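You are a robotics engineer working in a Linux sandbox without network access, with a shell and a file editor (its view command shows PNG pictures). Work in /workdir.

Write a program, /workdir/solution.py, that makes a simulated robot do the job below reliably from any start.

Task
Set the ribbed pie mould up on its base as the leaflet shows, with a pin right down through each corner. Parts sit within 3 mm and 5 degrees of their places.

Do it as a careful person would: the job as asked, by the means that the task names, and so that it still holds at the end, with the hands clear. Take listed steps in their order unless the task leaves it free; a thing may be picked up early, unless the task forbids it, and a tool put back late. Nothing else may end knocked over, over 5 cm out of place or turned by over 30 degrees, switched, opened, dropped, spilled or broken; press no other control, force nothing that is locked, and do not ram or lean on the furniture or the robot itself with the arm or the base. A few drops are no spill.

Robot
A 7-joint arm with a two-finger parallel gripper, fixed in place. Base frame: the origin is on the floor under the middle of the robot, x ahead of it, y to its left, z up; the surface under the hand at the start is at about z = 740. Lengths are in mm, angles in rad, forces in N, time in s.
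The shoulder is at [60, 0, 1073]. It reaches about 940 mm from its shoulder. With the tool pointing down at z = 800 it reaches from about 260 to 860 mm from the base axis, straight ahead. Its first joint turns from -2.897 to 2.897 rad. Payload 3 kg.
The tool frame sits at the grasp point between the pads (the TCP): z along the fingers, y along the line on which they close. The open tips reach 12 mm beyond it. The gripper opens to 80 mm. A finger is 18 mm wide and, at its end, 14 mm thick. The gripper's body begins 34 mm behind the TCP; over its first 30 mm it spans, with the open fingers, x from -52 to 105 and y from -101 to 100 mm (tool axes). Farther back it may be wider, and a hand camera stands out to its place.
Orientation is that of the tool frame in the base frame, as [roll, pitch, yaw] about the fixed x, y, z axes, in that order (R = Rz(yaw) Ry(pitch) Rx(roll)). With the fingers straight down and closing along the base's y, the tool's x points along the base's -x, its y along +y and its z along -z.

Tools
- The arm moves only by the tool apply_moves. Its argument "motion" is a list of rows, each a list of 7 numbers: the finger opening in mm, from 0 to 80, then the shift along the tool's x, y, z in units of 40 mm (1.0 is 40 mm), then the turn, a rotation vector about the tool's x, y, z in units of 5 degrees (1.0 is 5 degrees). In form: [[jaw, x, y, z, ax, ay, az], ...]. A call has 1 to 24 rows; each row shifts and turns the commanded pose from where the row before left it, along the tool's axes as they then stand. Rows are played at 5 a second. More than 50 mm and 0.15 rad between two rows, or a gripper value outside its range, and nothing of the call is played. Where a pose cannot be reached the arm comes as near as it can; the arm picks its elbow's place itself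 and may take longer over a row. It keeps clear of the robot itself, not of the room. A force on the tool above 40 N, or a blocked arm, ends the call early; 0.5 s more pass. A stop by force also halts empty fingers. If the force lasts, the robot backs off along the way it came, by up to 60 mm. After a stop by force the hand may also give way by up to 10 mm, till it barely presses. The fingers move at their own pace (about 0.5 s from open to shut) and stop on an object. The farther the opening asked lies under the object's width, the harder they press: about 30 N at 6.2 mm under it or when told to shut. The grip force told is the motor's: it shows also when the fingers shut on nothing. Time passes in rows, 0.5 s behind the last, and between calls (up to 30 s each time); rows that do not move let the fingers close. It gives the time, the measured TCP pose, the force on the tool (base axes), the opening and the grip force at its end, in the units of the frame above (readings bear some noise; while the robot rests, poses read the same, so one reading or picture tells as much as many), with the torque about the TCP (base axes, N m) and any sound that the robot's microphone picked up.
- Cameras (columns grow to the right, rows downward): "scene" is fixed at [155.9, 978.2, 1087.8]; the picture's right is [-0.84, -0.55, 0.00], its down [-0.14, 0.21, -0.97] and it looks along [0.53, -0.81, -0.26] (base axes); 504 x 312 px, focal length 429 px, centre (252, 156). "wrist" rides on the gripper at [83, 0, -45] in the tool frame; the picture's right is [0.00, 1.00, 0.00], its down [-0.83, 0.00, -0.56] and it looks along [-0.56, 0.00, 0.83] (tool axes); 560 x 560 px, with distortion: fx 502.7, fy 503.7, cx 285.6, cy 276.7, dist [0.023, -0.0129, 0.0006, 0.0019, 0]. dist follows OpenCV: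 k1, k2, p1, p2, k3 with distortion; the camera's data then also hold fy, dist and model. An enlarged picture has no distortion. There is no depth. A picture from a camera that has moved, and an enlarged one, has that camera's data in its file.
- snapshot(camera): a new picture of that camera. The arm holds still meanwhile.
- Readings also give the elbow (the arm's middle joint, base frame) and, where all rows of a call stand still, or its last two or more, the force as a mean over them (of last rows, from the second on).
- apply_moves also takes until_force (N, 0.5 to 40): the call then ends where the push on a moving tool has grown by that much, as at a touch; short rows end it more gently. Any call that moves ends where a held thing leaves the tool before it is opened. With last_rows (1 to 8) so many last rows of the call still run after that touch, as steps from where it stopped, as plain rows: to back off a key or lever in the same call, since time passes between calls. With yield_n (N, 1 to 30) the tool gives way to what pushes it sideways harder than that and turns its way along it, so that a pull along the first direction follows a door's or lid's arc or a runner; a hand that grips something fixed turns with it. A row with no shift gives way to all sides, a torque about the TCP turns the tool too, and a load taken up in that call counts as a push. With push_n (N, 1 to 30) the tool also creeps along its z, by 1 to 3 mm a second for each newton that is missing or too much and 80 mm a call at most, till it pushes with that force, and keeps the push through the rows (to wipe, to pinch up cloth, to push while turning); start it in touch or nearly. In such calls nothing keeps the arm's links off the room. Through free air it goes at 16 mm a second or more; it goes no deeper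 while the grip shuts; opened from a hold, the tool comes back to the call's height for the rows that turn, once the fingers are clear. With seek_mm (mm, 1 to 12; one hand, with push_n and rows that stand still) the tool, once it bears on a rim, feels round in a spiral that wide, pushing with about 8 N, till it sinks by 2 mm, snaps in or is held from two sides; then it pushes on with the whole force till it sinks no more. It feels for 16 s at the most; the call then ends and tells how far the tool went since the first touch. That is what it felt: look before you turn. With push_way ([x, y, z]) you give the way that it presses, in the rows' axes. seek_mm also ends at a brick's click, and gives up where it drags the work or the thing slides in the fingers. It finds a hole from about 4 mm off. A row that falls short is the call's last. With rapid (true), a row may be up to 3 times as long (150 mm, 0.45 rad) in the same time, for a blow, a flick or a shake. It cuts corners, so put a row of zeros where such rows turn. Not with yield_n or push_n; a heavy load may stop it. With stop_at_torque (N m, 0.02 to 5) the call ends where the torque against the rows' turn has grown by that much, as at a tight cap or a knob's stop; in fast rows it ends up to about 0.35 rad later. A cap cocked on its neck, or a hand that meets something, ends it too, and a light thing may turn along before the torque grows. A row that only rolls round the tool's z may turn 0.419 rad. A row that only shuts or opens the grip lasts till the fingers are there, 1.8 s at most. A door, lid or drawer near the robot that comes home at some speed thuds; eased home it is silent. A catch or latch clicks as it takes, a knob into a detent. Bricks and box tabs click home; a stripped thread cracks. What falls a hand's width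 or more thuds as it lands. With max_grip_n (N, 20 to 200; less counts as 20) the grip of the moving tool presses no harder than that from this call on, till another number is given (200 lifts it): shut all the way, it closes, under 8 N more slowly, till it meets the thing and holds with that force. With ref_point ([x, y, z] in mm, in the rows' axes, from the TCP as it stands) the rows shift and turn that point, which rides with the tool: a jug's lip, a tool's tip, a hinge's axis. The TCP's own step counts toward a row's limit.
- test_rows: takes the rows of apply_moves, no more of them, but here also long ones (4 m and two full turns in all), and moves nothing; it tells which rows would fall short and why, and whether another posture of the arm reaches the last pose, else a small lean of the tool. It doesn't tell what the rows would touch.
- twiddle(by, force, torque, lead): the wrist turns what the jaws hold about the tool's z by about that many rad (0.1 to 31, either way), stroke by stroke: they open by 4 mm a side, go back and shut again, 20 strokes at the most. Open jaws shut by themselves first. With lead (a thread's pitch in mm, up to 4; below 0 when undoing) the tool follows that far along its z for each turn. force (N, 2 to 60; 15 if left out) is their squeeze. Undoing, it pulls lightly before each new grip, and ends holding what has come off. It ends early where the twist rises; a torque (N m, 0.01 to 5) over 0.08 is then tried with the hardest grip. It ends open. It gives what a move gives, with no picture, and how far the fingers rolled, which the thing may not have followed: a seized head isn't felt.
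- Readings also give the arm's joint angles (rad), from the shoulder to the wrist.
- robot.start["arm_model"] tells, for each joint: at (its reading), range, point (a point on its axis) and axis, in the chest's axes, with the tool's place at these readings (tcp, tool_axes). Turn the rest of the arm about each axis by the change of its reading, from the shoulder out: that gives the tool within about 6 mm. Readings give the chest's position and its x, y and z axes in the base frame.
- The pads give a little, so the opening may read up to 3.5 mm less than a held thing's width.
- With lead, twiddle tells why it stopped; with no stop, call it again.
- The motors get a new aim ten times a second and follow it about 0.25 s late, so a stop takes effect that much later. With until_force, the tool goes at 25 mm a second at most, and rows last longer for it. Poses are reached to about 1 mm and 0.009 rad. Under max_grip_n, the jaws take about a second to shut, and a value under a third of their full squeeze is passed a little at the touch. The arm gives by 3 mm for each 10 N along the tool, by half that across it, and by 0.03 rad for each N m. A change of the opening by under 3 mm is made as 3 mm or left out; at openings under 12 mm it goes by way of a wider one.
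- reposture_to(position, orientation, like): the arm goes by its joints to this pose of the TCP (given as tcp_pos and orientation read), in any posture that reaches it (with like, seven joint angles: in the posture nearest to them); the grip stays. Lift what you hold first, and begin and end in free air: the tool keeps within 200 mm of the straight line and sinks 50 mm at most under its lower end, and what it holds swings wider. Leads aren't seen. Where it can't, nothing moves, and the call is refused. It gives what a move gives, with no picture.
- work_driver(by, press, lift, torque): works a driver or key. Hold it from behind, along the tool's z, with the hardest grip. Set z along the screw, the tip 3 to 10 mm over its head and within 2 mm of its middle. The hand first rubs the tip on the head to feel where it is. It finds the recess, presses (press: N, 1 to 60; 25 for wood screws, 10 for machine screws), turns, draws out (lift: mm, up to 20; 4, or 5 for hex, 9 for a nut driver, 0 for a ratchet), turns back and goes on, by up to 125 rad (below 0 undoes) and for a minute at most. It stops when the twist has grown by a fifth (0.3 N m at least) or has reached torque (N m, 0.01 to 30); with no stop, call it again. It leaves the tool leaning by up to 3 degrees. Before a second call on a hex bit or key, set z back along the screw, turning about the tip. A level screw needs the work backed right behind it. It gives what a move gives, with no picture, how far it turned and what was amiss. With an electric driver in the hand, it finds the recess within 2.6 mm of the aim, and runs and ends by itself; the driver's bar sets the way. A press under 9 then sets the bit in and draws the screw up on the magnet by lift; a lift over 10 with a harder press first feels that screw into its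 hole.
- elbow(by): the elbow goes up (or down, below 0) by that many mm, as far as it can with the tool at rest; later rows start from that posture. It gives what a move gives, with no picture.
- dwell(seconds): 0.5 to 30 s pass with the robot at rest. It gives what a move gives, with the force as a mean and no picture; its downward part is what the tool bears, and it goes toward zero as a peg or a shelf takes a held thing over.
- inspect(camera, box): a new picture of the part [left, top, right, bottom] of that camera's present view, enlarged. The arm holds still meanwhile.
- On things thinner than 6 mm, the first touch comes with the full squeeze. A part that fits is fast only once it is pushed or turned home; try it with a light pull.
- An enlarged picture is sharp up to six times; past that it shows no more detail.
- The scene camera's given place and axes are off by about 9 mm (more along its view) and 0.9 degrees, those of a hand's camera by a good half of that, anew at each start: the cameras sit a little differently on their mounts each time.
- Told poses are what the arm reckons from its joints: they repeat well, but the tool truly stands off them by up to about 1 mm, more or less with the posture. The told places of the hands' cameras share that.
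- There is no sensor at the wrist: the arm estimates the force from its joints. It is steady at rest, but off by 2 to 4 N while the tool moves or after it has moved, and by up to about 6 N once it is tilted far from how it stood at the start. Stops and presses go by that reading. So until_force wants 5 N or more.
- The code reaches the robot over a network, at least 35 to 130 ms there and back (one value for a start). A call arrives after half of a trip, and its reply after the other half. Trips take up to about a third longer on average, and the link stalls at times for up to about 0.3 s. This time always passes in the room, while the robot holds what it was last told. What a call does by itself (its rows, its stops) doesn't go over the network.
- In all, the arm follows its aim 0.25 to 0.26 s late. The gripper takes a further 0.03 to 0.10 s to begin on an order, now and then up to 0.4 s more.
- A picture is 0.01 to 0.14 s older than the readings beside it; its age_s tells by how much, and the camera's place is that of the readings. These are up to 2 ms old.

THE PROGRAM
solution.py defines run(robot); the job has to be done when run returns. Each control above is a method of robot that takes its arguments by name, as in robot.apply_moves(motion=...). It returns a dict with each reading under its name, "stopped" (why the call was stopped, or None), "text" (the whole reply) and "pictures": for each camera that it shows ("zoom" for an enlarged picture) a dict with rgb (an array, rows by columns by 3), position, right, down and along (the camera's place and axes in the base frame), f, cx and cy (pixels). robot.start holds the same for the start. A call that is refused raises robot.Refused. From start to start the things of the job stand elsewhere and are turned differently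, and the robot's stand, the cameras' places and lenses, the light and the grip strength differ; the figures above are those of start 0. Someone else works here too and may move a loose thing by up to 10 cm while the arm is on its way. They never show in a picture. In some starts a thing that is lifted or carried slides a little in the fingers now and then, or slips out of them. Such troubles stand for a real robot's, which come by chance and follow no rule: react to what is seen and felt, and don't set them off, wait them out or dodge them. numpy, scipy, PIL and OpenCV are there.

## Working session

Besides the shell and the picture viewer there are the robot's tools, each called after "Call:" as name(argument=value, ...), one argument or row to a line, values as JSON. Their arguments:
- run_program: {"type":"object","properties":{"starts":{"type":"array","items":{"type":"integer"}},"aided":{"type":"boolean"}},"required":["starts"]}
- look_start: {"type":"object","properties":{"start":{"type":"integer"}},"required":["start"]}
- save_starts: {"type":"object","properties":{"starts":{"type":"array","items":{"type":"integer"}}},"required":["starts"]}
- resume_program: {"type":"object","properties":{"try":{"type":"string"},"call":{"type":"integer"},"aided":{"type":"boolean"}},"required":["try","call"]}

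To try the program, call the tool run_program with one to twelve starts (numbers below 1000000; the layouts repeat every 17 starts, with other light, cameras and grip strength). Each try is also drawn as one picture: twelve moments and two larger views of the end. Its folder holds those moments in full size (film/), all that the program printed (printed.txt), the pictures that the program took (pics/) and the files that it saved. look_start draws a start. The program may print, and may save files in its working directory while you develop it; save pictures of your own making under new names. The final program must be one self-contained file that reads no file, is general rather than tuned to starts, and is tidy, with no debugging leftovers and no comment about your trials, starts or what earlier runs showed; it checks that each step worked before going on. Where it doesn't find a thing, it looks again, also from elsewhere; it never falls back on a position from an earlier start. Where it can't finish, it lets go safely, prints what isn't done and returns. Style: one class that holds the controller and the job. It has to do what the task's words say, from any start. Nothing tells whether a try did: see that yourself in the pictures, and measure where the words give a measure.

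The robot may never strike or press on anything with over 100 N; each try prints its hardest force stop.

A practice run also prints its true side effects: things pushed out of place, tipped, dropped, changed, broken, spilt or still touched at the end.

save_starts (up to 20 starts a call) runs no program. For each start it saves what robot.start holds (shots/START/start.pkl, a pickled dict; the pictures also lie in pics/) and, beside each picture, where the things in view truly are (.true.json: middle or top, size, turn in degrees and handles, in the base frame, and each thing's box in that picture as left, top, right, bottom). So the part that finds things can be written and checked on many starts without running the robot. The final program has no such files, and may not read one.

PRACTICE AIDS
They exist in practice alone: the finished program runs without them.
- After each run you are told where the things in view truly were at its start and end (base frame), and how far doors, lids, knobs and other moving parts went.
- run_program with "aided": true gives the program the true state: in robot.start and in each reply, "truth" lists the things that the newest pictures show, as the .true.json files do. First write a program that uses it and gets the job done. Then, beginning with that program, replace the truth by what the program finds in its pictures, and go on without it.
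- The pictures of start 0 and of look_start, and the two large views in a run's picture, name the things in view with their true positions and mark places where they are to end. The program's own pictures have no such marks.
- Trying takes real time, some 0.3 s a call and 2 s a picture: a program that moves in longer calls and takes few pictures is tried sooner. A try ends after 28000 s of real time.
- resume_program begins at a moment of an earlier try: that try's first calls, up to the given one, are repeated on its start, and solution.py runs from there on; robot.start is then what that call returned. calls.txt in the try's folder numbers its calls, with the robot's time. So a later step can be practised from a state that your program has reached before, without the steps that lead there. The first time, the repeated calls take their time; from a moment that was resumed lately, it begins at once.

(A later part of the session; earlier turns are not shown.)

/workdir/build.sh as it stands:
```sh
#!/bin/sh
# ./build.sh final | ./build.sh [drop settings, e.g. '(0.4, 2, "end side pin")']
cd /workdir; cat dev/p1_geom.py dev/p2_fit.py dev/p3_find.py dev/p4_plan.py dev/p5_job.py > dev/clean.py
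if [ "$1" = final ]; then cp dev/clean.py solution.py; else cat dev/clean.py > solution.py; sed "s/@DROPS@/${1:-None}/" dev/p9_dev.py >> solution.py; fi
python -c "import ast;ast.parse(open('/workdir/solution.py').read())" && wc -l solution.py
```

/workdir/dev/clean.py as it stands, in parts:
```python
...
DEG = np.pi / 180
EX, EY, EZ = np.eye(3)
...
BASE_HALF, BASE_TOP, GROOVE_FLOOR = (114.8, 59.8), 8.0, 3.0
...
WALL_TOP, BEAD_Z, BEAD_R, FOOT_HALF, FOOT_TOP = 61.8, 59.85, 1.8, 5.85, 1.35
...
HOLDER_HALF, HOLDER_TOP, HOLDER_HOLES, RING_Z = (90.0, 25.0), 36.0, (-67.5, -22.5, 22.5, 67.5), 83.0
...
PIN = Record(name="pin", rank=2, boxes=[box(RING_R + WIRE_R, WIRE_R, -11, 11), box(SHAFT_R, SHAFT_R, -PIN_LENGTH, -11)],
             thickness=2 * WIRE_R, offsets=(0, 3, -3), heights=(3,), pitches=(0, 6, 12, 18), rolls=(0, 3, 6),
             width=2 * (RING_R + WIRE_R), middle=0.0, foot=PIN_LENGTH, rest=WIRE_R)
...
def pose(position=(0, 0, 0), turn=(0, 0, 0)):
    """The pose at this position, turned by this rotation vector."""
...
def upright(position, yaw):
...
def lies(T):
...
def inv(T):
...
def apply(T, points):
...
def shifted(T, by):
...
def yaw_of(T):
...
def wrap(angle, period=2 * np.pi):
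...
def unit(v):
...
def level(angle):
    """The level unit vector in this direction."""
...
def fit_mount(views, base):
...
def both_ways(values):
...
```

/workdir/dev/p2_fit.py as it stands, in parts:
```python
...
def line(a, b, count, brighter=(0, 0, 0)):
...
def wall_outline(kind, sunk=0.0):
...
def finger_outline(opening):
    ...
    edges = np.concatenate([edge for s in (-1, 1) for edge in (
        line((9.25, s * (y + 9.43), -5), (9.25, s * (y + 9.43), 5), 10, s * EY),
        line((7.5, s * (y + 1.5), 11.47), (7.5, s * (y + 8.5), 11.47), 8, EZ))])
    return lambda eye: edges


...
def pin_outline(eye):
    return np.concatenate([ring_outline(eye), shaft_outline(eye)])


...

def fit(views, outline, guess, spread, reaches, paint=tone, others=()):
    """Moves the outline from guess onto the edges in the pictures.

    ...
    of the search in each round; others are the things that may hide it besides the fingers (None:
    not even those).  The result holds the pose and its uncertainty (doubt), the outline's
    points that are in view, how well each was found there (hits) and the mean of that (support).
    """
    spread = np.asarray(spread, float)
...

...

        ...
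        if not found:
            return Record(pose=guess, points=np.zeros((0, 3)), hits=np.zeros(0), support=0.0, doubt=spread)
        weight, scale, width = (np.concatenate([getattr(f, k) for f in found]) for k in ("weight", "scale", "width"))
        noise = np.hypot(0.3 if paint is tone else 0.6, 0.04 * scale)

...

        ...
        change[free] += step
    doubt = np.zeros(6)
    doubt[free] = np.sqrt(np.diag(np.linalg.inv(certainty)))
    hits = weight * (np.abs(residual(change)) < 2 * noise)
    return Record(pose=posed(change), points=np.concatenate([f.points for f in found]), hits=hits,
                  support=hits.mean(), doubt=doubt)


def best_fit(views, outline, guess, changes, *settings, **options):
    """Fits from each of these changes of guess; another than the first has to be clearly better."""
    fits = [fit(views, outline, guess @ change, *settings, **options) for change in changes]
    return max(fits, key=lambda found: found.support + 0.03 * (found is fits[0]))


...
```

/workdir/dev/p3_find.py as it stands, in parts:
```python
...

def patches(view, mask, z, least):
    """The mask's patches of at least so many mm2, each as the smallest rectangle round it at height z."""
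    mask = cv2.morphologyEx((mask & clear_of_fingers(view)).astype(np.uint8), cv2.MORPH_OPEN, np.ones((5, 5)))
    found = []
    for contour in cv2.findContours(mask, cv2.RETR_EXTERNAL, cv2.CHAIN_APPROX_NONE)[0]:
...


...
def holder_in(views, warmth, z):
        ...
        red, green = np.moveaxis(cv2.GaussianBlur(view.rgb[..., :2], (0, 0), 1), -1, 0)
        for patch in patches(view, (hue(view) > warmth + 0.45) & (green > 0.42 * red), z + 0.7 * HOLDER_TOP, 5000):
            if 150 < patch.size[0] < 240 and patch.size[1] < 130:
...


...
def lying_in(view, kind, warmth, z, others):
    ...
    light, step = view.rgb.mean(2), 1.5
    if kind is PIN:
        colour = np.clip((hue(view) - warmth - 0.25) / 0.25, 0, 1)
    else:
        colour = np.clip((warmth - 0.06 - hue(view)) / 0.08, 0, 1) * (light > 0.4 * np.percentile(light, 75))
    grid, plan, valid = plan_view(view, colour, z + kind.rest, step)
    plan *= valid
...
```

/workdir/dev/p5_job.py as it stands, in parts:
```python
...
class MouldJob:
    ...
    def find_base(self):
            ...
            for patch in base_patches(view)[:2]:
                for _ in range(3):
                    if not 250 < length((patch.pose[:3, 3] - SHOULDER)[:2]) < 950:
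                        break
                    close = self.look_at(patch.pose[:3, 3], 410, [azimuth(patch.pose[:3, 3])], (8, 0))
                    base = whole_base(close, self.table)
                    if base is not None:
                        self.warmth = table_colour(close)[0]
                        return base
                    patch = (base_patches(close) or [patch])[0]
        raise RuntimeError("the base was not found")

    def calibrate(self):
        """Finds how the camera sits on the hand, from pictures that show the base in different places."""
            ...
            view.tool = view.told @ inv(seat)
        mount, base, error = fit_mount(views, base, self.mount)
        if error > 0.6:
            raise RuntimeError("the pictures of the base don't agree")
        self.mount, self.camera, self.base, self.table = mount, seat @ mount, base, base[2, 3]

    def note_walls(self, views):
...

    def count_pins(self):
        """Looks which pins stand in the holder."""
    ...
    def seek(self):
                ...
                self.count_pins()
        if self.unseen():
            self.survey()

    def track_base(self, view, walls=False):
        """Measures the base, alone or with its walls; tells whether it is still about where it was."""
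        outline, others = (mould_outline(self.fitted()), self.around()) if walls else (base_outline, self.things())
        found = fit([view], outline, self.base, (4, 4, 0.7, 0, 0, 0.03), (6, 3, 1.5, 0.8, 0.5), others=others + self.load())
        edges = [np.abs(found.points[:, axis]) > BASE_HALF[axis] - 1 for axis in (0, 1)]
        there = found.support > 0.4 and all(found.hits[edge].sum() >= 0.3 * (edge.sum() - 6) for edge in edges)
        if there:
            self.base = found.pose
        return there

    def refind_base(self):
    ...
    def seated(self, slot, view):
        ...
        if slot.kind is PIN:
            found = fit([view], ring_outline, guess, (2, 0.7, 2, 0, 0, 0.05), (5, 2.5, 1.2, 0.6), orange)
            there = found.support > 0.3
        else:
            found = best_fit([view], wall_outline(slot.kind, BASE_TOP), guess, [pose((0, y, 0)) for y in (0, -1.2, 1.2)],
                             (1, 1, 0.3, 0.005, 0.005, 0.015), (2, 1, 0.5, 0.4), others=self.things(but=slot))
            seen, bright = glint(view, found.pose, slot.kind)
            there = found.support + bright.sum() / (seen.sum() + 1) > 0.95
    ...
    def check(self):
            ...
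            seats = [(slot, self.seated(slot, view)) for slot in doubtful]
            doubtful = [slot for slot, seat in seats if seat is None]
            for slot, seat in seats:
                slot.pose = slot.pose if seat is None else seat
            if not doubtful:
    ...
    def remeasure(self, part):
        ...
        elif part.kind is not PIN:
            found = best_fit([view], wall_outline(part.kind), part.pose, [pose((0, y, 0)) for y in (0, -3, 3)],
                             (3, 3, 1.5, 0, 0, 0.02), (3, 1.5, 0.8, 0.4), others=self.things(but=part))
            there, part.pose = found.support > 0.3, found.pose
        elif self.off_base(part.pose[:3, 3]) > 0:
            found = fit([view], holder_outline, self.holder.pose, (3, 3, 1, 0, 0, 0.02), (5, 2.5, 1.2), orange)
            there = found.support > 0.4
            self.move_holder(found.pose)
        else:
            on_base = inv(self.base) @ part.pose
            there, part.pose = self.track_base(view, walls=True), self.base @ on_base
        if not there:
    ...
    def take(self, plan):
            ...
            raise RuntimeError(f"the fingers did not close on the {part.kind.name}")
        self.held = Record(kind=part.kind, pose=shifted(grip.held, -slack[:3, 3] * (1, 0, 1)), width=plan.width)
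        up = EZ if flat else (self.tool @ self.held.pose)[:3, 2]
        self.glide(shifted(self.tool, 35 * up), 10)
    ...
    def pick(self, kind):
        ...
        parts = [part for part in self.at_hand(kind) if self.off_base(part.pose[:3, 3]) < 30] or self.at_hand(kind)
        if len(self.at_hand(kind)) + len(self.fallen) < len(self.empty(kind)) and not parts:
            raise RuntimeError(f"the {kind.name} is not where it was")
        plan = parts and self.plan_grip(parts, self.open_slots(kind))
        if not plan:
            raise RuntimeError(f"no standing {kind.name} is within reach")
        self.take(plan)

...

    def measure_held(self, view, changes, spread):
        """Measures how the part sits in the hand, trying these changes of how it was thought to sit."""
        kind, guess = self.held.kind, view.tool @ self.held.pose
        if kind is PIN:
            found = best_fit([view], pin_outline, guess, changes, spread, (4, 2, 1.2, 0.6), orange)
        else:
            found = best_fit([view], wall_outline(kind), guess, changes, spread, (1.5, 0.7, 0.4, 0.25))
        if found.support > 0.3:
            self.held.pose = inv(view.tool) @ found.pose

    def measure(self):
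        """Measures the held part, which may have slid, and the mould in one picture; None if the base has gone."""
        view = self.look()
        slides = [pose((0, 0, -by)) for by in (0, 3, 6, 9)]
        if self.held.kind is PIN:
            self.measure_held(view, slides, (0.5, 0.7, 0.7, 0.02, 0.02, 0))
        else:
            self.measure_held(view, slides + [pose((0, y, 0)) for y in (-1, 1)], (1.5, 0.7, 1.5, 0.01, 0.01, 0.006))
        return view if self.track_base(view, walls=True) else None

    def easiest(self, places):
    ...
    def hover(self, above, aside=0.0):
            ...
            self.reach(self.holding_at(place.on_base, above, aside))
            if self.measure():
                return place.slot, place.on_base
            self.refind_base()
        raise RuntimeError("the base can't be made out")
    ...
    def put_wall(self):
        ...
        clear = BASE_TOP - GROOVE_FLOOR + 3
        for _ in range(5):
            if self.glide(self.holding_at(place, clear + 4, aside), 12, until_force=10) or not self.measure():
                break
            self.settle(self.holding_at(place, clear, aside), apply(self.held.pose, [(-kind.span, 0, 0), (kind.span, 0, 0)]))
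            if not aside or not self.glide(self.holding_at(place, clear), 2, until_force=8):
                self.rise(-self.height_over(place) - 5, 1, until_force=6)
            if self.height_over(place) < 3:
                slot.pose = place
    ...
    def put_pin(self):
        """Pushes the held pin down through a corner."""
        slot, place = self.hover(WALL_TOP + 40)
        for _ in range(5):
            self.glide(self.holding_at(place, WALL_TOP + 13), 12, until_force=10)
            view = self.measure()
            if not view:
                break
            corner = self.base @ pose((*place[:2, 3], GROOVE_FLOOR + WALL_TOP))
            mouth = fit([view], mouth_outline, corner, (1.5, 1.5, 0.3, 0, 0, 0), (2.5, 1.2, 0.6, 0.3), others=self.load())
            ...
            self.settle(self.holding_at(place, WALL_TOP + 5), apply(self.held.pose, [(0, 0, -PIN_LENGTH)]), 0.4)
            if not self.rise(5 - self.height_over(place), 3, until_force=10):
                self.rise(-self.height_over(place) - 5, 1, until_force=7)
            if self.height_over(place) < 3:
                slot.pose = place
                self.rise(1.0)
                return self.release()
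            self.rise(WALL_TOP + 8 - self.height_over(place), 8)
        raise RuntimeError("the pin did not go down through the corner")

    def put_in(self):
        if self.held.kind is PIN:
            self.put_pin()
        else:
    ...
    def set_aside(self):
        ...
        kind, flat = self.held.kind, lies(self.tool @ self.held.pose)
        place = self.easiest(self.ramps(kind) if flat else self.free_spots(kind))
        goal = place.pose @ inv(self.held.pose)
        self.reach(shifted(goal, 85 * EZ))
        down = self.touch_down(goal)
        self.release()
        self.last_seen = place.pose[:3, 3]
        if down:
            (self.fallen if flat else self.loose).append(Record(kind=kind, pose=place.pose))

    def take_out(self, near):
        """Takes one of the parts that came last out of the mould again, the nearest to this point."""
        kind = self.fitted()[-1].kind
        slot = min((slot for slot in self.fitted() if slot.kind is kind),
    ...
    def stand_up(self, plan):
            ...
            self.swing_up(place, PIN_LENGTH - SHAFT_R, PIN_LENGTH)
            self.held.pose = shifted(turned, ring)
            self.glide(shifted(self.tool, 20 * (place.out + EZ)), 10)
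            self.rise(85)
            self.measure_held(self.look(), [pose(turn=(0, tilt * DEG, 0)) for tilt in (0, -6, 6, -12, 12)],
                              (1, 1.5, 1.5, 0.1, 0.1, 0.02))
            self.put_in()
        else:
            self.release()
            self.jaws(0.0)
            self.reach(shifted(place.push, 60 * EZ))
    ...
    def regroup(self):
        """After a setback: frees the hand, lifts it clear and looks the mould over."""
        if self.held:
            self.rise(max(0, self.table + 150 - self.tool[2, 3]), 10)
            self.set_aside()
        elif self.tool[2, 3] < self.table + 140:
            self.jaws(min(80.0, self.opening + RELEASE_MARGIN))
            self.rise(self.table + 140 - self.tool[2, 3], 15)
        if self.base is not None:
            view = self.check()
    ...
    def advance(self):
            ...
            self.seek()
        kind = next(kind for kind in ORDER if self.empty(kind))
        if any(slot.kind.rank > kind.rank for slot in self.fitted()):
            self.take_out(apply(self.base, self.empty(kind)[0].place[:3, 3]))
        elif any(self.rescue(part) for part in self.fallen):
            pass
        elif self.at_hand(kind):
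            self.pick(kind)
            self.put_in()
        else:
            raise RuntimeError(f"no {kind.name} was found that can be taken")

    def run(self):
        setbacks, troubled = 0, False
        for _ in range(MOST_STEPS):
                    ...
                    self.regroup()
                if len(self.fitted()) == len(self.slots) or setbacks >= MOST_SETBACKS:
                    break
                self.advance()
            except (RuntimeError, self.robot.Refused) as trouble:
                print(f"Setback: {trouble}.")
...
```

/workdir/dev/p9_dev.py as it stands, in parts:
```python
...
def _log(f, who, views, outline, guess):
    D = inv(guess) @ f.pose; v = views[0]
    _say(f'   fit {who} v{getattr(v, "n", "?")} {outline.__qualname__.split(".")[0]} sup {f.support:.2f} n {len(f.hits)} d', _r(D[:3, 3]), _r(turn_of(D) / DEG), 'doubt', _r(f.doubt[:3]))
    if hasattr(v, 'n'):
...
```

View /workdir/pics/a.png

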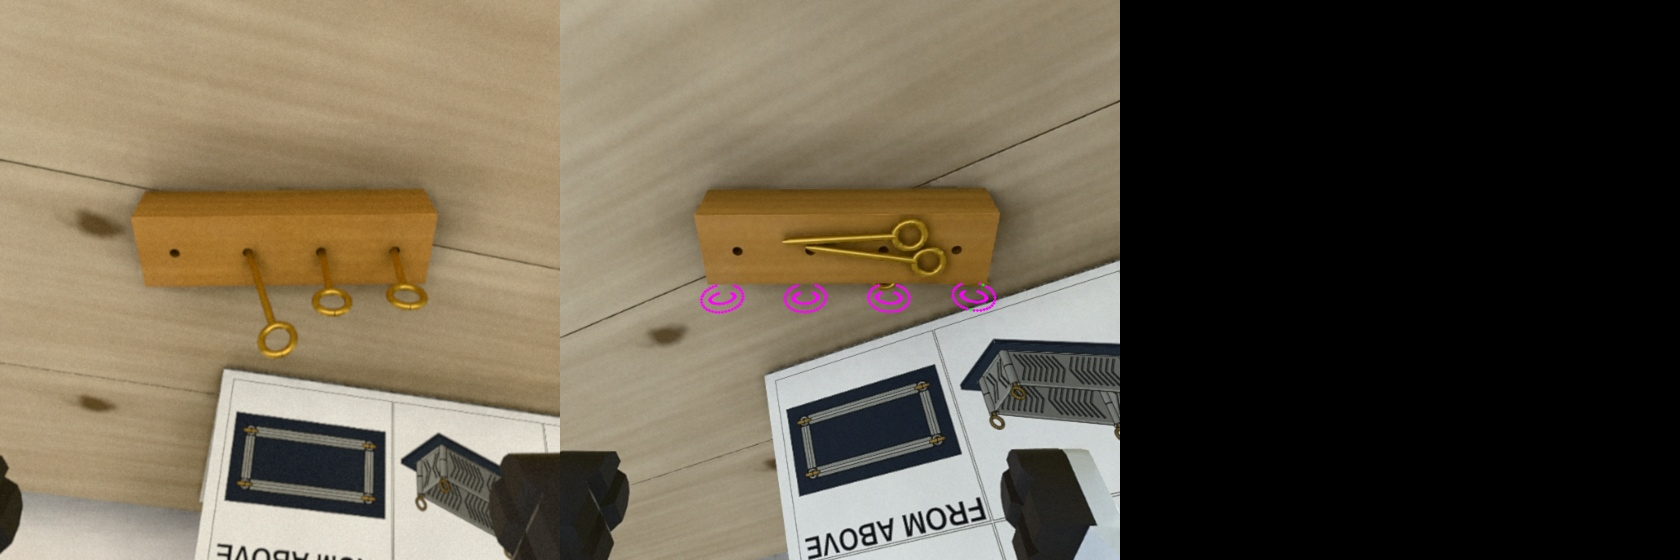

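```bash
cd /workdir; python - <<'EOF'
def sub(path, pairs):
    s = open(path).read()
    for a, b in pairs:
        assert s.count(a) == 1, (path, s.count(a), a)
        s = s.replace(a, b)
    open(path, 'w').write(s)
sub('dev/p2_fit.py', [
("line((9.25, s * (y + 9.43), -5), (9.25, s * (y + 9.43), 5), 10, s * EY)", "line((8.6, s * (y + 9.43), -5), (8.6, s * (y + 9.43), 5), 10, s * EY)"),
("line((7.5, s * (y + 1.5), 11.47), (7.5, s * (y + 8.5), 11.47), 8, EZ)", "line((6.85, s * (y + 1.5), 11.47), (6.85, s * (y + 8.5), 11.47), 8, EZ)"),
("""    return np.concatenate([ring_outline(eye), shaft_outline(eye)])
""", """    return np.concatenate([shaft_outline(eye)] + [ring_outline(eye)] * bool(abs(unit(eye)[1]) > 0.35))
"""),
("def fit(views, outline, guess, spread, reaches, paint=tone, others=()):", "def fit(views, outline, guess, spread, reaches, paint=tone, others=(), play=0.04):"),
("""    not even those).  The result holds the pose and its uncertainty (doubt), the outline's
    points that are in view, how well each was found there (hits) and the mean of that (support).
""", """    not even those); play is how many mm the edges may stray.  The result holds the pose, the
    square of its distance from guess in spreads (effort), the outline's points that are in view,
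    how well each was found there (hits) and the mean of that (support).
"""),
("support=0.0, doubt=spread)", "support=0.0, effort=0.0)"),
("else 0.6, 0.04 * scale)", "else 0.6, play * scale)"),
("""    doubt = np.zeros(6)
    doubt[free] = np.sqrt(np.diag(np.linalg.inv(certainty)))
""", ""),
("support=hits.mean(), doubt=doubt)", "support=hits.mean(), effort=((change[free] / spread[free]) ** 2).sum())"),
("""def best_fit(views, outline, guess, changes, *settings, **options):
    \"\"\"Fits from each of these changes of guess; another than the first has to be clearly better.\"\"\"
    fits = [fit(views, outline, guess @ change, *settings, **options) for change in changes]
    return max(fits, key=lambda found: found.support + 0.03 * (found is fits[0]))
""", """def best_fit(views, outline, guess, changes, *settings, enough=1.0, **options):
    \"\"\"Fits from guess and, unless that finds enough support, from these changes of it, which must do clearly better.\"\"\"
    fits = [fit(views, outline, guess, *settings, **options)]
    if fits[0].support < enough:
        fits += [fit(views, outline, guess @ change, *settings, **options) for change in changes]
    return max(fits, key=lambda found: found.support - 0.03 * min(found.effort, 4) + 0.06 * (found is fits[0]))
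"""),
])
sub('dev/p3_find.py', [
('''def patches(view, mask, z, least):
    """The mask's patches of at least so many mm2, each as the smallest rectangle round it at height z."""
    mask = cv2.morphologyEx((mask & clear_of_fingers(view)).astype(np.uint8), cv2.MORPH_OPEN, np.ones((5, 5)))
''', '''def patches(view, mask, z, least, grain=5):
    """The mask's patches of at least so many mm2 and grain px across, each as the smallest rectangle round it at height z."""
    mask = cv2.morphologyEx((mask & clear_of_fingers(view)).astype(np.uint8), cv2.MORPH_OPEN, np.ones((grain, grain)))
'''),
("z + 0.7 * HOLDER_TOP, 5000):", "z + 0.7 * HOLDER_TOP, 5000, 17):"),
])
sub('dev/p5_job.py', [
('''    def track_base(self, view, walls=False):
        """Measures the base, alone or with its walls; tells whether it is still about where it was."""
        outline, others = (mould_outline(self.fitted()), self.around()) if walls else (base_outline, self.things())
        found = fit([view], outline, self.base, (4, 4, 0.7, 0, 0, 0.03), (6, 3, 1.5, 0.8, 0.5), others=others + self.load())
        edges = [np.abs(found.points[:, axis]) > BASE_HALF[axis] - 1 for axis in (0, 1)]
        there = found.support > 0.4 and all(found.hits[edge].sum() >= 0.3 * (edge.sum() - 6) for edge in edges)
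        if there:
            self.base = found.pose
        return there
''', '''    def track_base(self, view):
        """Measures the base, roughly with its walls, then by its own edges; tells whether it is about where it was."""
        rough = fit([view], mould_outline(self.fitted()), self.base, (3, 3, 0.7, 0, 0, 0.02), (4, 2.5, 1.5),
                    others=self.around() + self.load(), play=0.4)
        found = fit([view], base_outline, rough.pose, (1.5, 1.5, 0.5, 0, 0, 0.01), (4, 2, 1, 0.5),
                    others=self.things() + self.load(), play=0.1)
        edges = [np.abs(found.points[:, axis]) > BASE_HALF[axis] - 1 for axis in (0, 1)]
        there = rough.support > 0.35 and all(found.hits[edge].sum() >= 0.3 * (edge.sum() - 8) for edge in edges)
        if there:
            self.base = found.pose
        return there
'''),
('''            found = best_fit([view], wall_outline(slot.kind, BASE_TOP), guess, [pose((0, y, 0)) for y in (0, -1.2, 1.2)],
                             (1, 1, 0.3, 0.005, 0.005, 0.015), (2, 1, 0.5, 0.4), others=self.things(but=slot))
''', '''            found = best_fit([view], wall_outline(slot.kind, BASE_TOP), guess, [pose((0, y, 0)) for y in (-1.2, 1.2)],
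                             (1, 1, 0.3, 0.005, 0.005, 0.015), (2, 1, 0.5, 0.4), others=self.things(but=slot) + self.load())
'''),
('''            found = fit([view], ring_outline, guess, (2, 0.7, 2, 0, 0, 0.05), (5, 2.5, 1.2, 0.6), orange)
''', '''            found = best_fit([view], ring_outline, guess, [upright((0, 0, 0), turn * DEG) for turn in range(20, 180, 20)],
                             (2, 1.5, 1.5, 0, 0, 0.15), (4, 2.5, 1.2, 0.6), orange, self.load(), enough=0.5)
'''),
('''            doubtful = [slot for slot, seat in seats if seat is None]
''', '''            doubtful = [slot for slot, seat in seats
                        if seat is None or abs(wrap(yaw_of(seat) - yaw_of(slot.place), np.pi)) > 4 * DEG]
'''),
('''            found = best_fit([view], wall_outline(part.kind), part.pose, [pose((0, y, 0)) for y in (0, -3, 3)],
                             (3, 3, 1.5, 0, 0, 0.02), (3, 1.5, 0.8, 0.4), others=self.things(but=part))
''', '''            found = best_fit([view], wall_outline(part.kind), part.pose, [pose(2.5 * level(k * np.pi / 4)) for k in range(8)],
                             (2, 2, 1.5, 0, 0, 0.02), (1.5, 0.8, 0.5, 0.4), others=self.things(but=part))
'''),
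("there, part.pose = self.track_base(view, walls=True), self.base @ on_base", "there, part.pose = self.track_base(view), self.base @ on_base"),
('''        self.held = Record(kind=part.kind, pose=shifted(grip.held, -slack[:3, 3] * (1, 0, 1)), width=plan.width)
''', '''        taken = shifted(grip.held, -slack[:3, 3] * (1, 0, 1))
        self.held = Record(kind=part.kind, pose=taken, taken=taken, width=plan.width, tries=0)
'''),
('''    def measure_held(self, view, changes, spread):
        """Measures how the part sits in the hand, trying these changes of how it was thought to sit."""
        kind, guess = self.held.kind, view.tool @ self.held.pose
        if kind is PIN:
            found = best_fit([view], pin_outline, guess, changes, spread, (4, 2, 1.2, 0.6), orange)
        else:
            found = best_fit([view], wall_outline(kind), guess, changes, spread, (1.5, 0.7, 0.4, 0.25))
        if found.support > 0.3:
            self.held.pose = inv(view.tool) @ found.pose

    def measure(self):
        """Measures the held part, which may have slid, and the mould in one picture; None if the base has gone."""
        view = self.look()
        slides = [pose((0, 0, -by)) for by in (0, 3, 6, 9)]
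        if self.held.kind is PIN:
            self.measure_held(view, slides, (0.5, 0.7, 0.7, 0.02, 0.02, 0))
        else:
            self.measure_held(view, slides + [pose((0, y, 0)) for y in (-1, 1)], (1.5, 0.7, 1.5, 0.01, 0.01, 0.006))
        return view if self.track_base(view, walls=True) else None
''', '''    def measure_held(self):
        """Measures how the part sits in the hand, where it may have slid down or swung; gives the picture."""
        view, held = self.look(), self.held
        if held.kind is PIN:
            # A slide looks much like a lean, so the pin is always measured from how it was taken.
            found = best_fit([view], pin_outline, view.tool @ held.taken, [pose((0, 0, -by)) for by in range(4, 20, 2)],
                             (0.5, 0.7, 0.7, 0.02, 0.02, 0), (2.5, 1.8, 1.2, 0.6), orange)
        else:
            changes = [inv(held.pose) @ pose(turn=(0, swing * DEG, 0)) @ held.pose @ pose((0, 0, -by))
                       for swing in range(-15, 16, 3) for by in range(0, 22, 3)]
            found = best_fit([view], wall_outline(held.kind), view.tool @ held.pose, changes + [pose(EY), pose(-EY)],
                             (1.5, 0.7, 1.5, 0.01, 0.02, 0.006), (1.5, 0.7, 0.4, 0.25), enough=0.55)
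        if found.support > 0.4:
            held.pose = inv(view.tool) @ found.pose
        return view
'''),
('''            if self.measure():
                return place.slot, place.on_base
''', '''            if self.track_base(self.measure_held()):
                return place.slot, place.on_base
'''),
('''        for _ in range(5):
            if self.glide(self.holding_at(place, clear + 4, aside), 12, until_force=10) or not self.measure():
                break
            self.settle(self.holding_at(place, clear, aside), apply(self.held.pose, [(-kind.span, 0, 0), (kind.span, 0, 0)]))
            if not aside or not self.glide(self.holding_at(place, clear), 2, until_force=8):
                self.rise(-self.height_over(place) - 5, 1, until_force=6)
''', '''        for _ in range(3):
            if self.glide(self.holding_at(place, clear + 4, aside), 12, until_force=10):
                self.rise(8, 4)
                self.measure_held()
                continue
            self.track_base(self.measure_held())
            self.settle(self.holding_at(place, clear, aside), apply(self.held.pose, [(-kind.span, 0, 0), (kind.span, 0, 0)]))
            if not aside or not self.glide(self.holding_at(place, clear), 2, until_force=8):
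                self.rise(-self.height_over(place) - 5, 1, until_force=6)
                if 3 <= self.height_over(place) < clear:
                    self.play([self.tool] * 3, push_n=8, seek_mm=2)
'''),
('''        slot, place = self.hover(WALL_TOP + 40)
        for _ in range(5):
            self.glide(self.holding_at(place, WALL_TOP + 13), 12, until_force=10)
            view = self.measure()
            if not view:
                break
            corner''', '''        slot, place = self.hover(WALL_TOP + 40)
        for _ in range(3):
            self.glide(self.holding_at(place, WALL_TOP + 13), 12, until_force=10)
            view = self.measure_held()
            self.track_base(view)
            corner'''),
('''            if not self.rise(5 - self.height_over(place), 3, until_force=10):
                self.rise(-self.height_over(place) - 5, 1, until_force=7)
            if self.height_over(place) < 3:
                slot.pose = place
                self.rise(1.0)
                return self.release()
            self.rise(WALL_TOP + 8 - self.height_over(place), 8)
''', '''            if not self.rise(7 - self.height_over(place), 3, until_force=10):
                self.rise(-self.height_over(place) - 7, 1, until_force=7)
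            height = self.height_over(place)
            if height < 8:
                slot.pose = place
                self.rise(1.0)
                return self.release()
            if height > WALL_TOP - 15:
                # Where the point met the top of the corner tells how far down the pin really reaches.
                self.held.taken = self.held.pose @ pose((0, 0, WALL_TOP - 2.5 - height))
            self.rise(max(WALL_TOP + 8 - height, 10), 8)
'''),
('''    def put_in(self):
        if self''', '''    def put_in(self):
        self.held.tries += 1
        if self'''),
('''        place = self.easiest(self.ramps(kind) if flat else self.free_spots(kind))
        goal = place.pose @ inv(self.held.pose)
        self.reach(shifted(goal, 85 * EZ))
        down = self.touch_down(goal)
        self.release()
''', '''        place = self.easiest(self.ramps(kind) if flat else self.free_spots(kind))
        for aside in (0, 2, -2):
            self.reach(shifted(place.pose @ inv(self.held.pose), (45 if kind is PIN and not flat else 85) * EZ))
            view = self.look() if flat else self.measure_held()
            if kind is PIN and not flat:
                change = inv(self.holder.pose) @ place.pose
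                self.track_holder(view)
                place.pose = self.holder.pose @ change
            if down := self.touch_down(place.pose @ pose((aside, 0, 0)) @ inv(self.held.pose)):
                break
        self.release()
'''),
('''            found = fit([view], holder_outline, self.holder.pose, (3, 3, 1, 0, 0, 0.02), (5, 2.5, 1.2), orange)
            there = found.support > 0.4
            self.move_holder(found.pose)
''', '''            there = self.track_holder(view)
'''),
('''    def count_pins(self):''', '''    def track_holder(self, view):
        """Measures the holder; tells whether it is about where it was."""
        found = fit([view], holder_outline, self.holder.pose, (3, 3, 0.7, 0, 0, 0.02), (5, 2.5, 1.2), orange, self.load())
        if found.support > 0.4:
            self.move_holder(found.pose)
        return found.support > 0.4

    def count_pins(self):'''),
('''            self.held.pose = shifted(turned, ring)
            self.glide(shifted(self.tool, 20 * (place.out + EZ)), 10)
            self.rise(85)
            self.measure_held(self.look(), [pose(turn=(0, tilt * DEG, 0)) for tilt in (0, -6, 6, -12, 12)],
                              (1, 1.5, 1.5, 0.1, 0.1, 0.02))
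            self.put_in()
''', '''            self.held.pose = shifted(turned, ring)
            self.glide(shifted(self.tool, 20 * (place.out + EZ)), 10)
            self.rise(85)
            view = self.look()
            found = best_fit([view], pin_outline, view.tool @ self.held.pose,
                             [pose(turn=(0, tilt * DEG, 0)) for tilt in both_ways((5, 10, 15))],
                             (1, 1.5, 1.5, 0.1, 0.1, 0.02), (4, 2, 1.2, 0.6), orange)
            self.held.pose = self.held.taken = inv(view.tool) @ found.pose
'''),
('''        """After a setback: frees the hand, lifts it clear and looks the mould over."""
        if self.held:
            self.rise(max(0, self.table + 150 - self.tool[2, 3]), 10)
            self.set_aside()
        elif self.tool[2, 3] < self.table + 140:
            self.jaws(min(80.0, self.opening + RELEASE_MARGIN))
            self.rise(self.table + 140 - self.tool[2, 3], 15)
''', '''        """After a setback: lifts the hand clear and looks the mould over."""
        if self.tool[2, 3] < self.table + 150:
            if not self.held:
                self.jaws(min(80.0, self.opening + RELEASE_MARGIN))
            self.rise(self.table + 150 - self.tool[2, 3], 12)
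'''),
('''        if self.unseen():
            self.seek()
        kind = next(kind for kind in ORDER if self.empty(kind))
        if any(slot.kind.rank > kind.rank for slot in self.fitted()):
            self.take_out(apply(self.base, self.empty(kind)[0].place[:3, 3]))
        elif any(self.rescue(part) for part in self.fallen):
            pass
        elif self.at_hand(kind):
            self.pick(kind)
            self.put_in()
        else:
            raise RuntimeError(f"no {kind.name} was found that can be taken")
''', '''        kind = next(kind for kind in ORDER if self.empty(kind))
        blocked = any(slot.kind.rank > kind.rank for slot in self.fitted())
        if self.held:
            if self.held.kind is kind and self.held.tries < 2 and not blocked and not lies(self.tool @ self.held.pose):
                return self.put_in()
            return self.set_aside()
        if self.unseen() and (self.last_seen is not None or not self.at_hand(kind)):
            self.seek()
        if blocked:
            self.take_out(apply(self.base, self.empty(kind)[0].place[:3, 3]))
        elif not any(self.rescue(part) for part in self.fallen):
            self.pick(kind)
'''),
('''        if self.unseen():
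            self.survey()

    def track_base''', '''        if self.unseen():
            self.survey()
        self.last_seen = None

    def track_base'''),
('''        if kind is PIN:
            self.count_pins()
        else:
            plan = self.plan_grip(self.at_hand(kind), self.open_slots(kind))
''', '''        if not self.at_hand(kind):
            raise RuntimeError(f"no {kind.name} was found that can be taken")
        if kind is PIN:
            self.count_pins()
        else:
            plan = self.plan_grip(self.at_hand(kind), self.open_slots(kind))
'''),
('''        if len(self.at_hand(kind)) + len(self.fallen) < len(self.empty(kind)) and not parts:
            raise RuntimeError(f"the {kind.name} is not where it was")
        plan = parts and self.plan_grip(parts, self.open_slots(kind))
        if not plan:
            raise RuntimeError(f"no standing {kind.name} is within reach")
''', '''        plan = parts and self.plan_grip(parts, self.open_slots(kind))
        if not plan:
            raise RuntimeError(f"the {kind.name} is {'out of reach' if parts else 'not where it was'}")
'''),
('''                if len(self.fitted()) == len(self.slots) or setbacks >= MOST_SETBACKS:
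                    break
                self.advance()
''', '''                if setbacks >= MOST_SETBACKS and self.held:
                    self.set_aside()
                if setbacks >= MOST_SETBACKS or len(self.fitted()) == len(self.slots):
                    break
                self.advance()
'''),
])
s=open('dev/p9_dev.py').read()
s=s.replace(", 'doubt', _r(f.doubt[:3]))",", 'eff', _r(f.effort, 1))")
open('dev/p9_dev.py','w').write(s)
EOF
./build.sh; python dev/names.py; python dev/t8.py 020
```

```text
1758 solution.py
undefined []
unused ['_', '__init__']
self undefined set() unused {'__init__', 'run'}
long lines [635, 901]
020_start1 6 6 0.25 [5.4, 4.3, 14.4] [0.01, -0.02, 0.28] base err [-0.5, 0.5, -0.8] | old [5.31, 3.14, 14.26] [-0.17, -0.01, 0.25] base [6 0.6
020_start10 6 6 0.25 [4.4, 5.5, 0.7] [-0.43, -0.22, -0.02] base err [-0.3, -0.6, -1.3] | old [4.33, 4.54, 0.47] [-0.58, -0.21, -0.02] base [6 0.5
020_start3 6 6 0.32 [0.2, -1.8, 7.4] [-0.05, -0.38, -0.03] base err [0.3, 0.4, -1.0] | old [0.51, -3.1, 6.94] [-0.27, -0.42, -0.02] base [5 0.5
020_start6 6 6 0.21 [6.5, -2.4, -7.3] [0.11, 0.12, 0.26] base err [-0.2, 0.3, -1.3] | old [9.0, -3.18, -10.37] [-0.36, -0.2, -0.05] base [ 0.5
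```

Call:
run_program(
  starts=[1,3,6,10],
  aided=true,
)

```text
start 1: the program ran to its end; ended at 20 s after 16 calls; force stops 0; side effects: none; picture: runs/024_start1/film.png
truly, at the start (base frame, mm): mould base middle [619.0, 313.0, 744.0], turned -155.0 degrees; mould end middle [695.0, 57.0, 771.0], turned -92.0 degrees; mould side middle [533.0, 570.0, 771.0], turned -88.0 degrees; mould end middle [556.0, 115.0, 771.0], turned -51.0 degrees; mould side middle [677.0, 538.0, 771.0], turned -85.0 degrees; brass ring pin middle [810.0, 168.0, 790.0], turned -77.0 degrees; brass ring pin middle [821.0, 124.0, 790.0], turned -77.0 degrees; brass ring pin middle [830.0, 80.0, 790.0], turned -77.0 degrees; brass ring pin middle [841.0, 36.0, 790.0], turned -77.0 degrees
truly, at the end (base frame, mm): mould base middle [619.0, 313.0, 744.0], turned -155.0 degrees; mould end middle [695.0, 57.0, 771.0], turned -92.0 degrees; mould side middle [533.0, 570.0, 771.0], turned -88.0 degrees; mould end middle [556.0, 115.0, 771.0], turned -51.0 degrees; mould side middle [677.0, 538.0, 771.0], turned -85.0 degrees; brass ring pin middle [810.0, 168.0, 790.0], turned -77.0 degrees; brass ring pin middle [821.0, 124.0, 790.0], turned -77.0 degrees; brass ring pin middle [830.0, 80.0, 790.0], turned -77.0 degrees; brass ring pin middle [841.0, 36.0, 790.0], turned -77.0 degrees; pin holder middle [825.0, 101.0, 758.0], turned -77.0 degrees
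EXC TypeError('fit_mount() takes 2 positional arguments but 3 were given')
SCORE 0/8 worst [308.9, 78.0, 2.0]
dev drops 0

start 3: the program ran to its end; ended at 22 s after 16 calls; force stops 0; side effects: none; picture: runs/024_start3/film.png
truly, at the start (base frame, mm): mould base middle [556.0, 213.0, 744.0], turned 155.0 degrees; mould end middle [524.0, 46.0, 771.0], turned -84.0 degrees; mould side middle [616.0, 490.0, 771.0], turned -96.0 degrees; mould end middle [471.0, -18.0, 771.0], turned -73.0 degrees; mould side middle [766.0, 329.0, 771.0], turned -70.0 degrees; brass ring pin middle [676.0, 16.0, 790.0], turned -64.0 degrees; brass ring pin middle [696.0, -25.0, 790.0], turned -64.0 degrees; brass ring pin middle [715.0, -66.0, 790.0], turned -64.0 degrees; brass ring pin middle [735.0, -106.0, 790.0], turned -64.0 degrees
truly, at the end (base frame, mm): mould base middle [556.0, 213.0, 744.0], turned 155.0 degrees; mould end middle [524.0, 46.0, 771.0], turned -84.0 degrees; mould side middle [616.0, 490.0, 771.0], turned -96.0 degrees; mould end middle [471.0, -18.0, 771.0], turned -73.0 degrees; mould side middle [766.0, 329.0, 771.0], turned -70.0 degrees; brass ring pin middle [676.0, 16.0, 790.0], turned -64.0 degrees; brass ring pin middle [696.0, -25.0, 790.0], turned -64.0 degrees; brass ring pin middle [715.0, -66.0, 790.0], turned -64.0 degrees; brass ring pin middle [735.0, -106.0, 790.0], turned -64.0 degrees; pin holder middle [705.0, -46.0, 758.0], turned -64.0 degrees
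EXC TypeError('fit_mount() takes 2 positional arguments but 3 were given')
SCORE 0/8 worst [272.7, 71.0, 2.0]
dev drops 0

start 6: the program ran to its end; ended at 19 s after 16 calls; force stops 0; side effects: none; picture: runs/024_start6/film.png
truly, at the start (base frame, mm): mould base middle [593.0, 174.0, 744.0], turned 88.0 degrees; mould end middle [730.0, -53.0, 771.0], turned -83.0 degrees; mould side middle [610.0, 406.0, 771.0], turned -72.0 degrees; mould end middle [672.0, -43.0, 771.0], turned -83.0 degrees; mould side middle [785.0, 356.0, 771.0], turned -129.0 degrees; brass ring pin middle [853.0, 110.0, 790.0], turned -114.0 degrees; brass ring pin middle [835.0, 68.0, 790.0], turned -114.0 degrees; brass ring pin middle [817.0, 27.0, 790.0], turned -114.0 degrees; brass ring pin middle [799.0, -14.0, 790.0], turned -114.0 degrees
truly, at the end (base frame, mm): mould base middle [593.0, 174.0, 744.0], turned 88.0 degrees; mould end middle [730.0, -53.0, 771.0], turned -83.0 degrees; mould side middle [610.0, 406.0, 771.0], turned -72.0 degrees; mould end middle [672.0, -43.0, 771.0], turned -83.0 degrees; mould side middle [785.0, 356.0, 771.0], turned -129.0 degrees; brass ring pin middle [853.0, 110.0, 790.0], turned -114.0 degrees; brass ring pin middle [835.0, 68.0, 790.0], turned -114.0 degrees; brass ring pin middle [817.0, 27.0, 790.0], turned -114.0 degrees; brass ring pin middle [799.0, -14.0, 790.0], turned -114.0 degrees; pin holder middle [825.0, 47.0, 758.0], turned -114.0 degrees; leaflet middle [1023.0, 135.0, 873.0], turned -92.0 degrees
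EXC TypeError('fit_mount() takes 2 positional arguments but 3 were given')
SCORE 0/8 worst [240.7, 81.0, 2.0]
dev drops 0

start 10: the program ran to its end; ended at 23 s after 17 calls; force stops 0; side effects: none; picture: runs/024_start10/film.png
truly, at the start (base frame, mm): mould base middle [698.0, 177.0, 744.0], turned -176.0 degrees; mould end middle [502.0, 3.0, 771.0], turned -74.0 degrees; mould side middle [565.0, 407.0, 771.0], turned -82.0 degrees; mould end middle [546.0, 124.0, 771.0], turned -93.0 degrees; mould side middle [648.0, 444.0, 771.0], turned -85.0 degrees; brass ring pin middle [680.0, -2.0, 790.0], turned -96.0 degrees; brass ring pin middle [677.0, -46.0, 790.0], turned -96.0 degrees; brass ring pin middle [668.0, -136.0, 790.0], turned -96.0 degrees
truly, at the end (base frame, mm): mould base middle [698.0, 177.0, 744.0], turned -176.0 degrees; mould end middle [502.0, 3.0, 771.0], turned -74.0 degrees; mould side middle [565.0, 407.0, 771.0], turned -82.0 degrees; mould end middle [546.0, 124.0, 771.0], turned -93.0 degrees; mould side middle [648.0, 444.0, 771.0], turned -85.0 degrees; brass ring pin middle [680.0, -2.0, 790.0], turned -96.0 degrees; brass ring pin middle [677.0, -46.0, 790.0], turned -96.0 degrees; brass ring pin middle [668.0, -136.0, 790.0], turned -96.0 degrees; leaflet middle [1007.0, 185.0, 873.0], turned -88.0 degrees; pin holder middle [673.0, -70.0, 758.0], turned -96.0 degrees
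EXC TypeError('fit_mount() takes 2 positional arguments but 3 were given')
SCORE 0/8 worst [276.8, 89.0, 2.0]
dev drops 0
```

```bash
cd /workdir; cat > dev/sub.py <<'EOF'
def sub(path, pairs):
    s = open('/workdir/dev/' + path).read()
    for a, b in pairs:
        assert s.count(a) == 1, (path, s.count(a), a)
        s = s.replace(a, b)
    open('/workdir/dev/' + path, 'w').write(s)
EOF
python - <<'EOF'
exec(open('dev/sub.py').read())
sub('p5_job.py', [('''        mount, base, error = fit_mount(views, base, self.mount)
        if error > 0.6:
            raise RuntimeError("the pictures of the base don't agree")
        self.mount, self.camera, self.base, self.table = mount, seat @ mount, base, base[2, 3]
''', '''        found = fit_mount(views, base)
        if not found:
            raise RuntimeError("the pictures of the base don't agree")
        self.mount, self.base = found
        self.camera, self.table = seat @ self.mount, self.base[2, 3]
''')])
EOF
cat >> dev/names.py <<'EOF'
import inspect
ns = {}; exec(src, ns); C = ns['MouldJob']
for n in ast.walk(tree):
    if isinstance(n, ast.Call) and not any(isinstance(a, ast.Starred) for a in n.args):
        f = n.func; extra = 0; g = None
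        if isinstance(f, ast.Name) and inspect.isfunction(ns.get(f.id)) and ns[f.id].__module__ in (None, 'builtins'): g = ns[f.id]
        elif isinstance(f, ast.Attribute) and isinstance(f.value, ast.Name) and f.value.id == 'self' and hasattr(C, f.attr): g, extra = getattr(C, f.attr), 1
        if g:
            try: inspect.signature(g).bind(*[0] * (len(n.args) + extra), **{k.arg: 0 for k in n.keywords if k.arg})
            except TypeError as e: print('ARITY', n.lineno, ast.unparse(n)[:80], e)
EOF
./build.sh; python dev/names.py
```

```text
1759 solution.py
undefined []
unused ['_', '__init__']
self undefined set() unused {'__init__', 'run'}
long lines [635, 901]
```

Call:
run_program(
  starts=[1,6],
  aided=true,
)

```text
start 1: the program ran to its end; ended at 908 s after 499 calls; force stops 0; side effects: none; picture: runs/025_start1/film.png
truly, at the start (base frame, mm): mould base middle [619.0, 313.0, 744.0], turned -155.0 degrees; mould end middle [695.0, 57.0, 771.0], turned -92.0 degrees; mould side middle [533.0, 570.0, 771.0], turned -88.0 degrees; mould end middle [556.0, 115.0, 771.0], turned -51.0 degrees; mould side middle [677.0, 538.0, 771.0], turned -85.0 degrees; brass ring pin middle [810.0, 168.0, 790.0], turned -77.0 degrees; brass ring pin middle [821.0, 124.0, 790.0], turned -77.0 degrees; brass ring pin middle [830.0, 80.0, 790.0], turned -77.0 degrees; brass ring pin middle [841.0, 36.0, 790.0], turned -77.0 degrees
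truly, at the end (base frame, mm): mould base middle [619.0, 313.0, 744.0], turned -155.0 degrees; mould end middle [700.0, 351.0, 774.0], turned -66.0 degrees; mould side middle [633.0, 280.0, 774.0], turned -155.0 degrees; mould end middle [537.0, 276.0, 774.0], turned 115.0 degrees; mould side middle [604.0, 346.0, 774.0], turned -155.0 degrees; brass ring pin middle [715.0, 318.0, 787.0], turned -155.0 degrees; brass ring pin middle [522.0, 309.0, 787.0], turned -155.0 degrees; brass ring pin middle [686.0, 384.0, 787.0], turned -155.0 degrees; brass ring pin middle [552.0, 243.0, 787.0], turned -155.0 degrees; pin holder middle [825.0, 101.0, 758.0], turned -77.0 degrees; leaflet middle [1056.0, 293.0, 873.0], turned -89.0 degrees
Setback: the pin did not go down through the corner.
Setback: not all parts sit where they were put.
Setback: not all parts sit where they were put.
The mould is set up.
SCORE 8/8 worst [1.4, 1.0, 2.0]
dev drops 0

start 6: the program ran to its end; ended at 405 s after 268 calls; force stops 0; side effects: none; picture: runs/025_start6/film.png
truly, at the start (base frame, mm): mould base middle [593.0, 174.0, 744.0], turned 88.0 degrees; mould end middle [730.0, -53.0, 771.0], turned -83.0 degrees; mould side middle [610.0, 406.0, 771.0], turned -72.0 degrees; mould end middle [672.0, -43.0, 771.0], turned -83.0 degrees; mould side middle [785.0, 356.0, 771.0], turned -129.0 degrees; brass ring pin middle [853.0, 110.0, 790.0], turned -114.0 degrees; brass ring pin middle [835.0, 68.0, 790.0], turned -114.0 degrees; brass ring pin middle [817.0, 27.0, 790.0], turned -114.0 degrees; brass ring pin middle [799.0, -14.0, 790.0], turned -114.0 degrees
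truly, at the end (base frame, mm): mould base middle [593.0, 174.0, 744.0], turned 88.0 degrees; mould end middle [596.0, 264.0, 774.0], turned 179.0 degrees; mould side middle [628.0, 175.0, 774.0], turned -92.0 degrees; mould end middle [590.0, 84.0, 774.0], turned -1.0 degrees; mould side middle [557.0, 175.0, 774.0], turned -92.0 degrees; brass ring pin middle [559.0, 265.0, 787.0], turned -91.0 degrees; brass ring pin middle [554.0, 86.0, 787.0], turned -92.0 degrees; brass ring pin middle [626.0, 85.0, 787.0], turned -92.0 degrees; brass ring pin middle [631.0, 265.0, 787.0], turned -92.0 degrees; pin holder middle [828.0, 46.0, 758.0], turned -116.0 degrees
The mould is set up.
SCORE 7/8 worst [2.6, 1.0, 2.0]
dev drops 0
```

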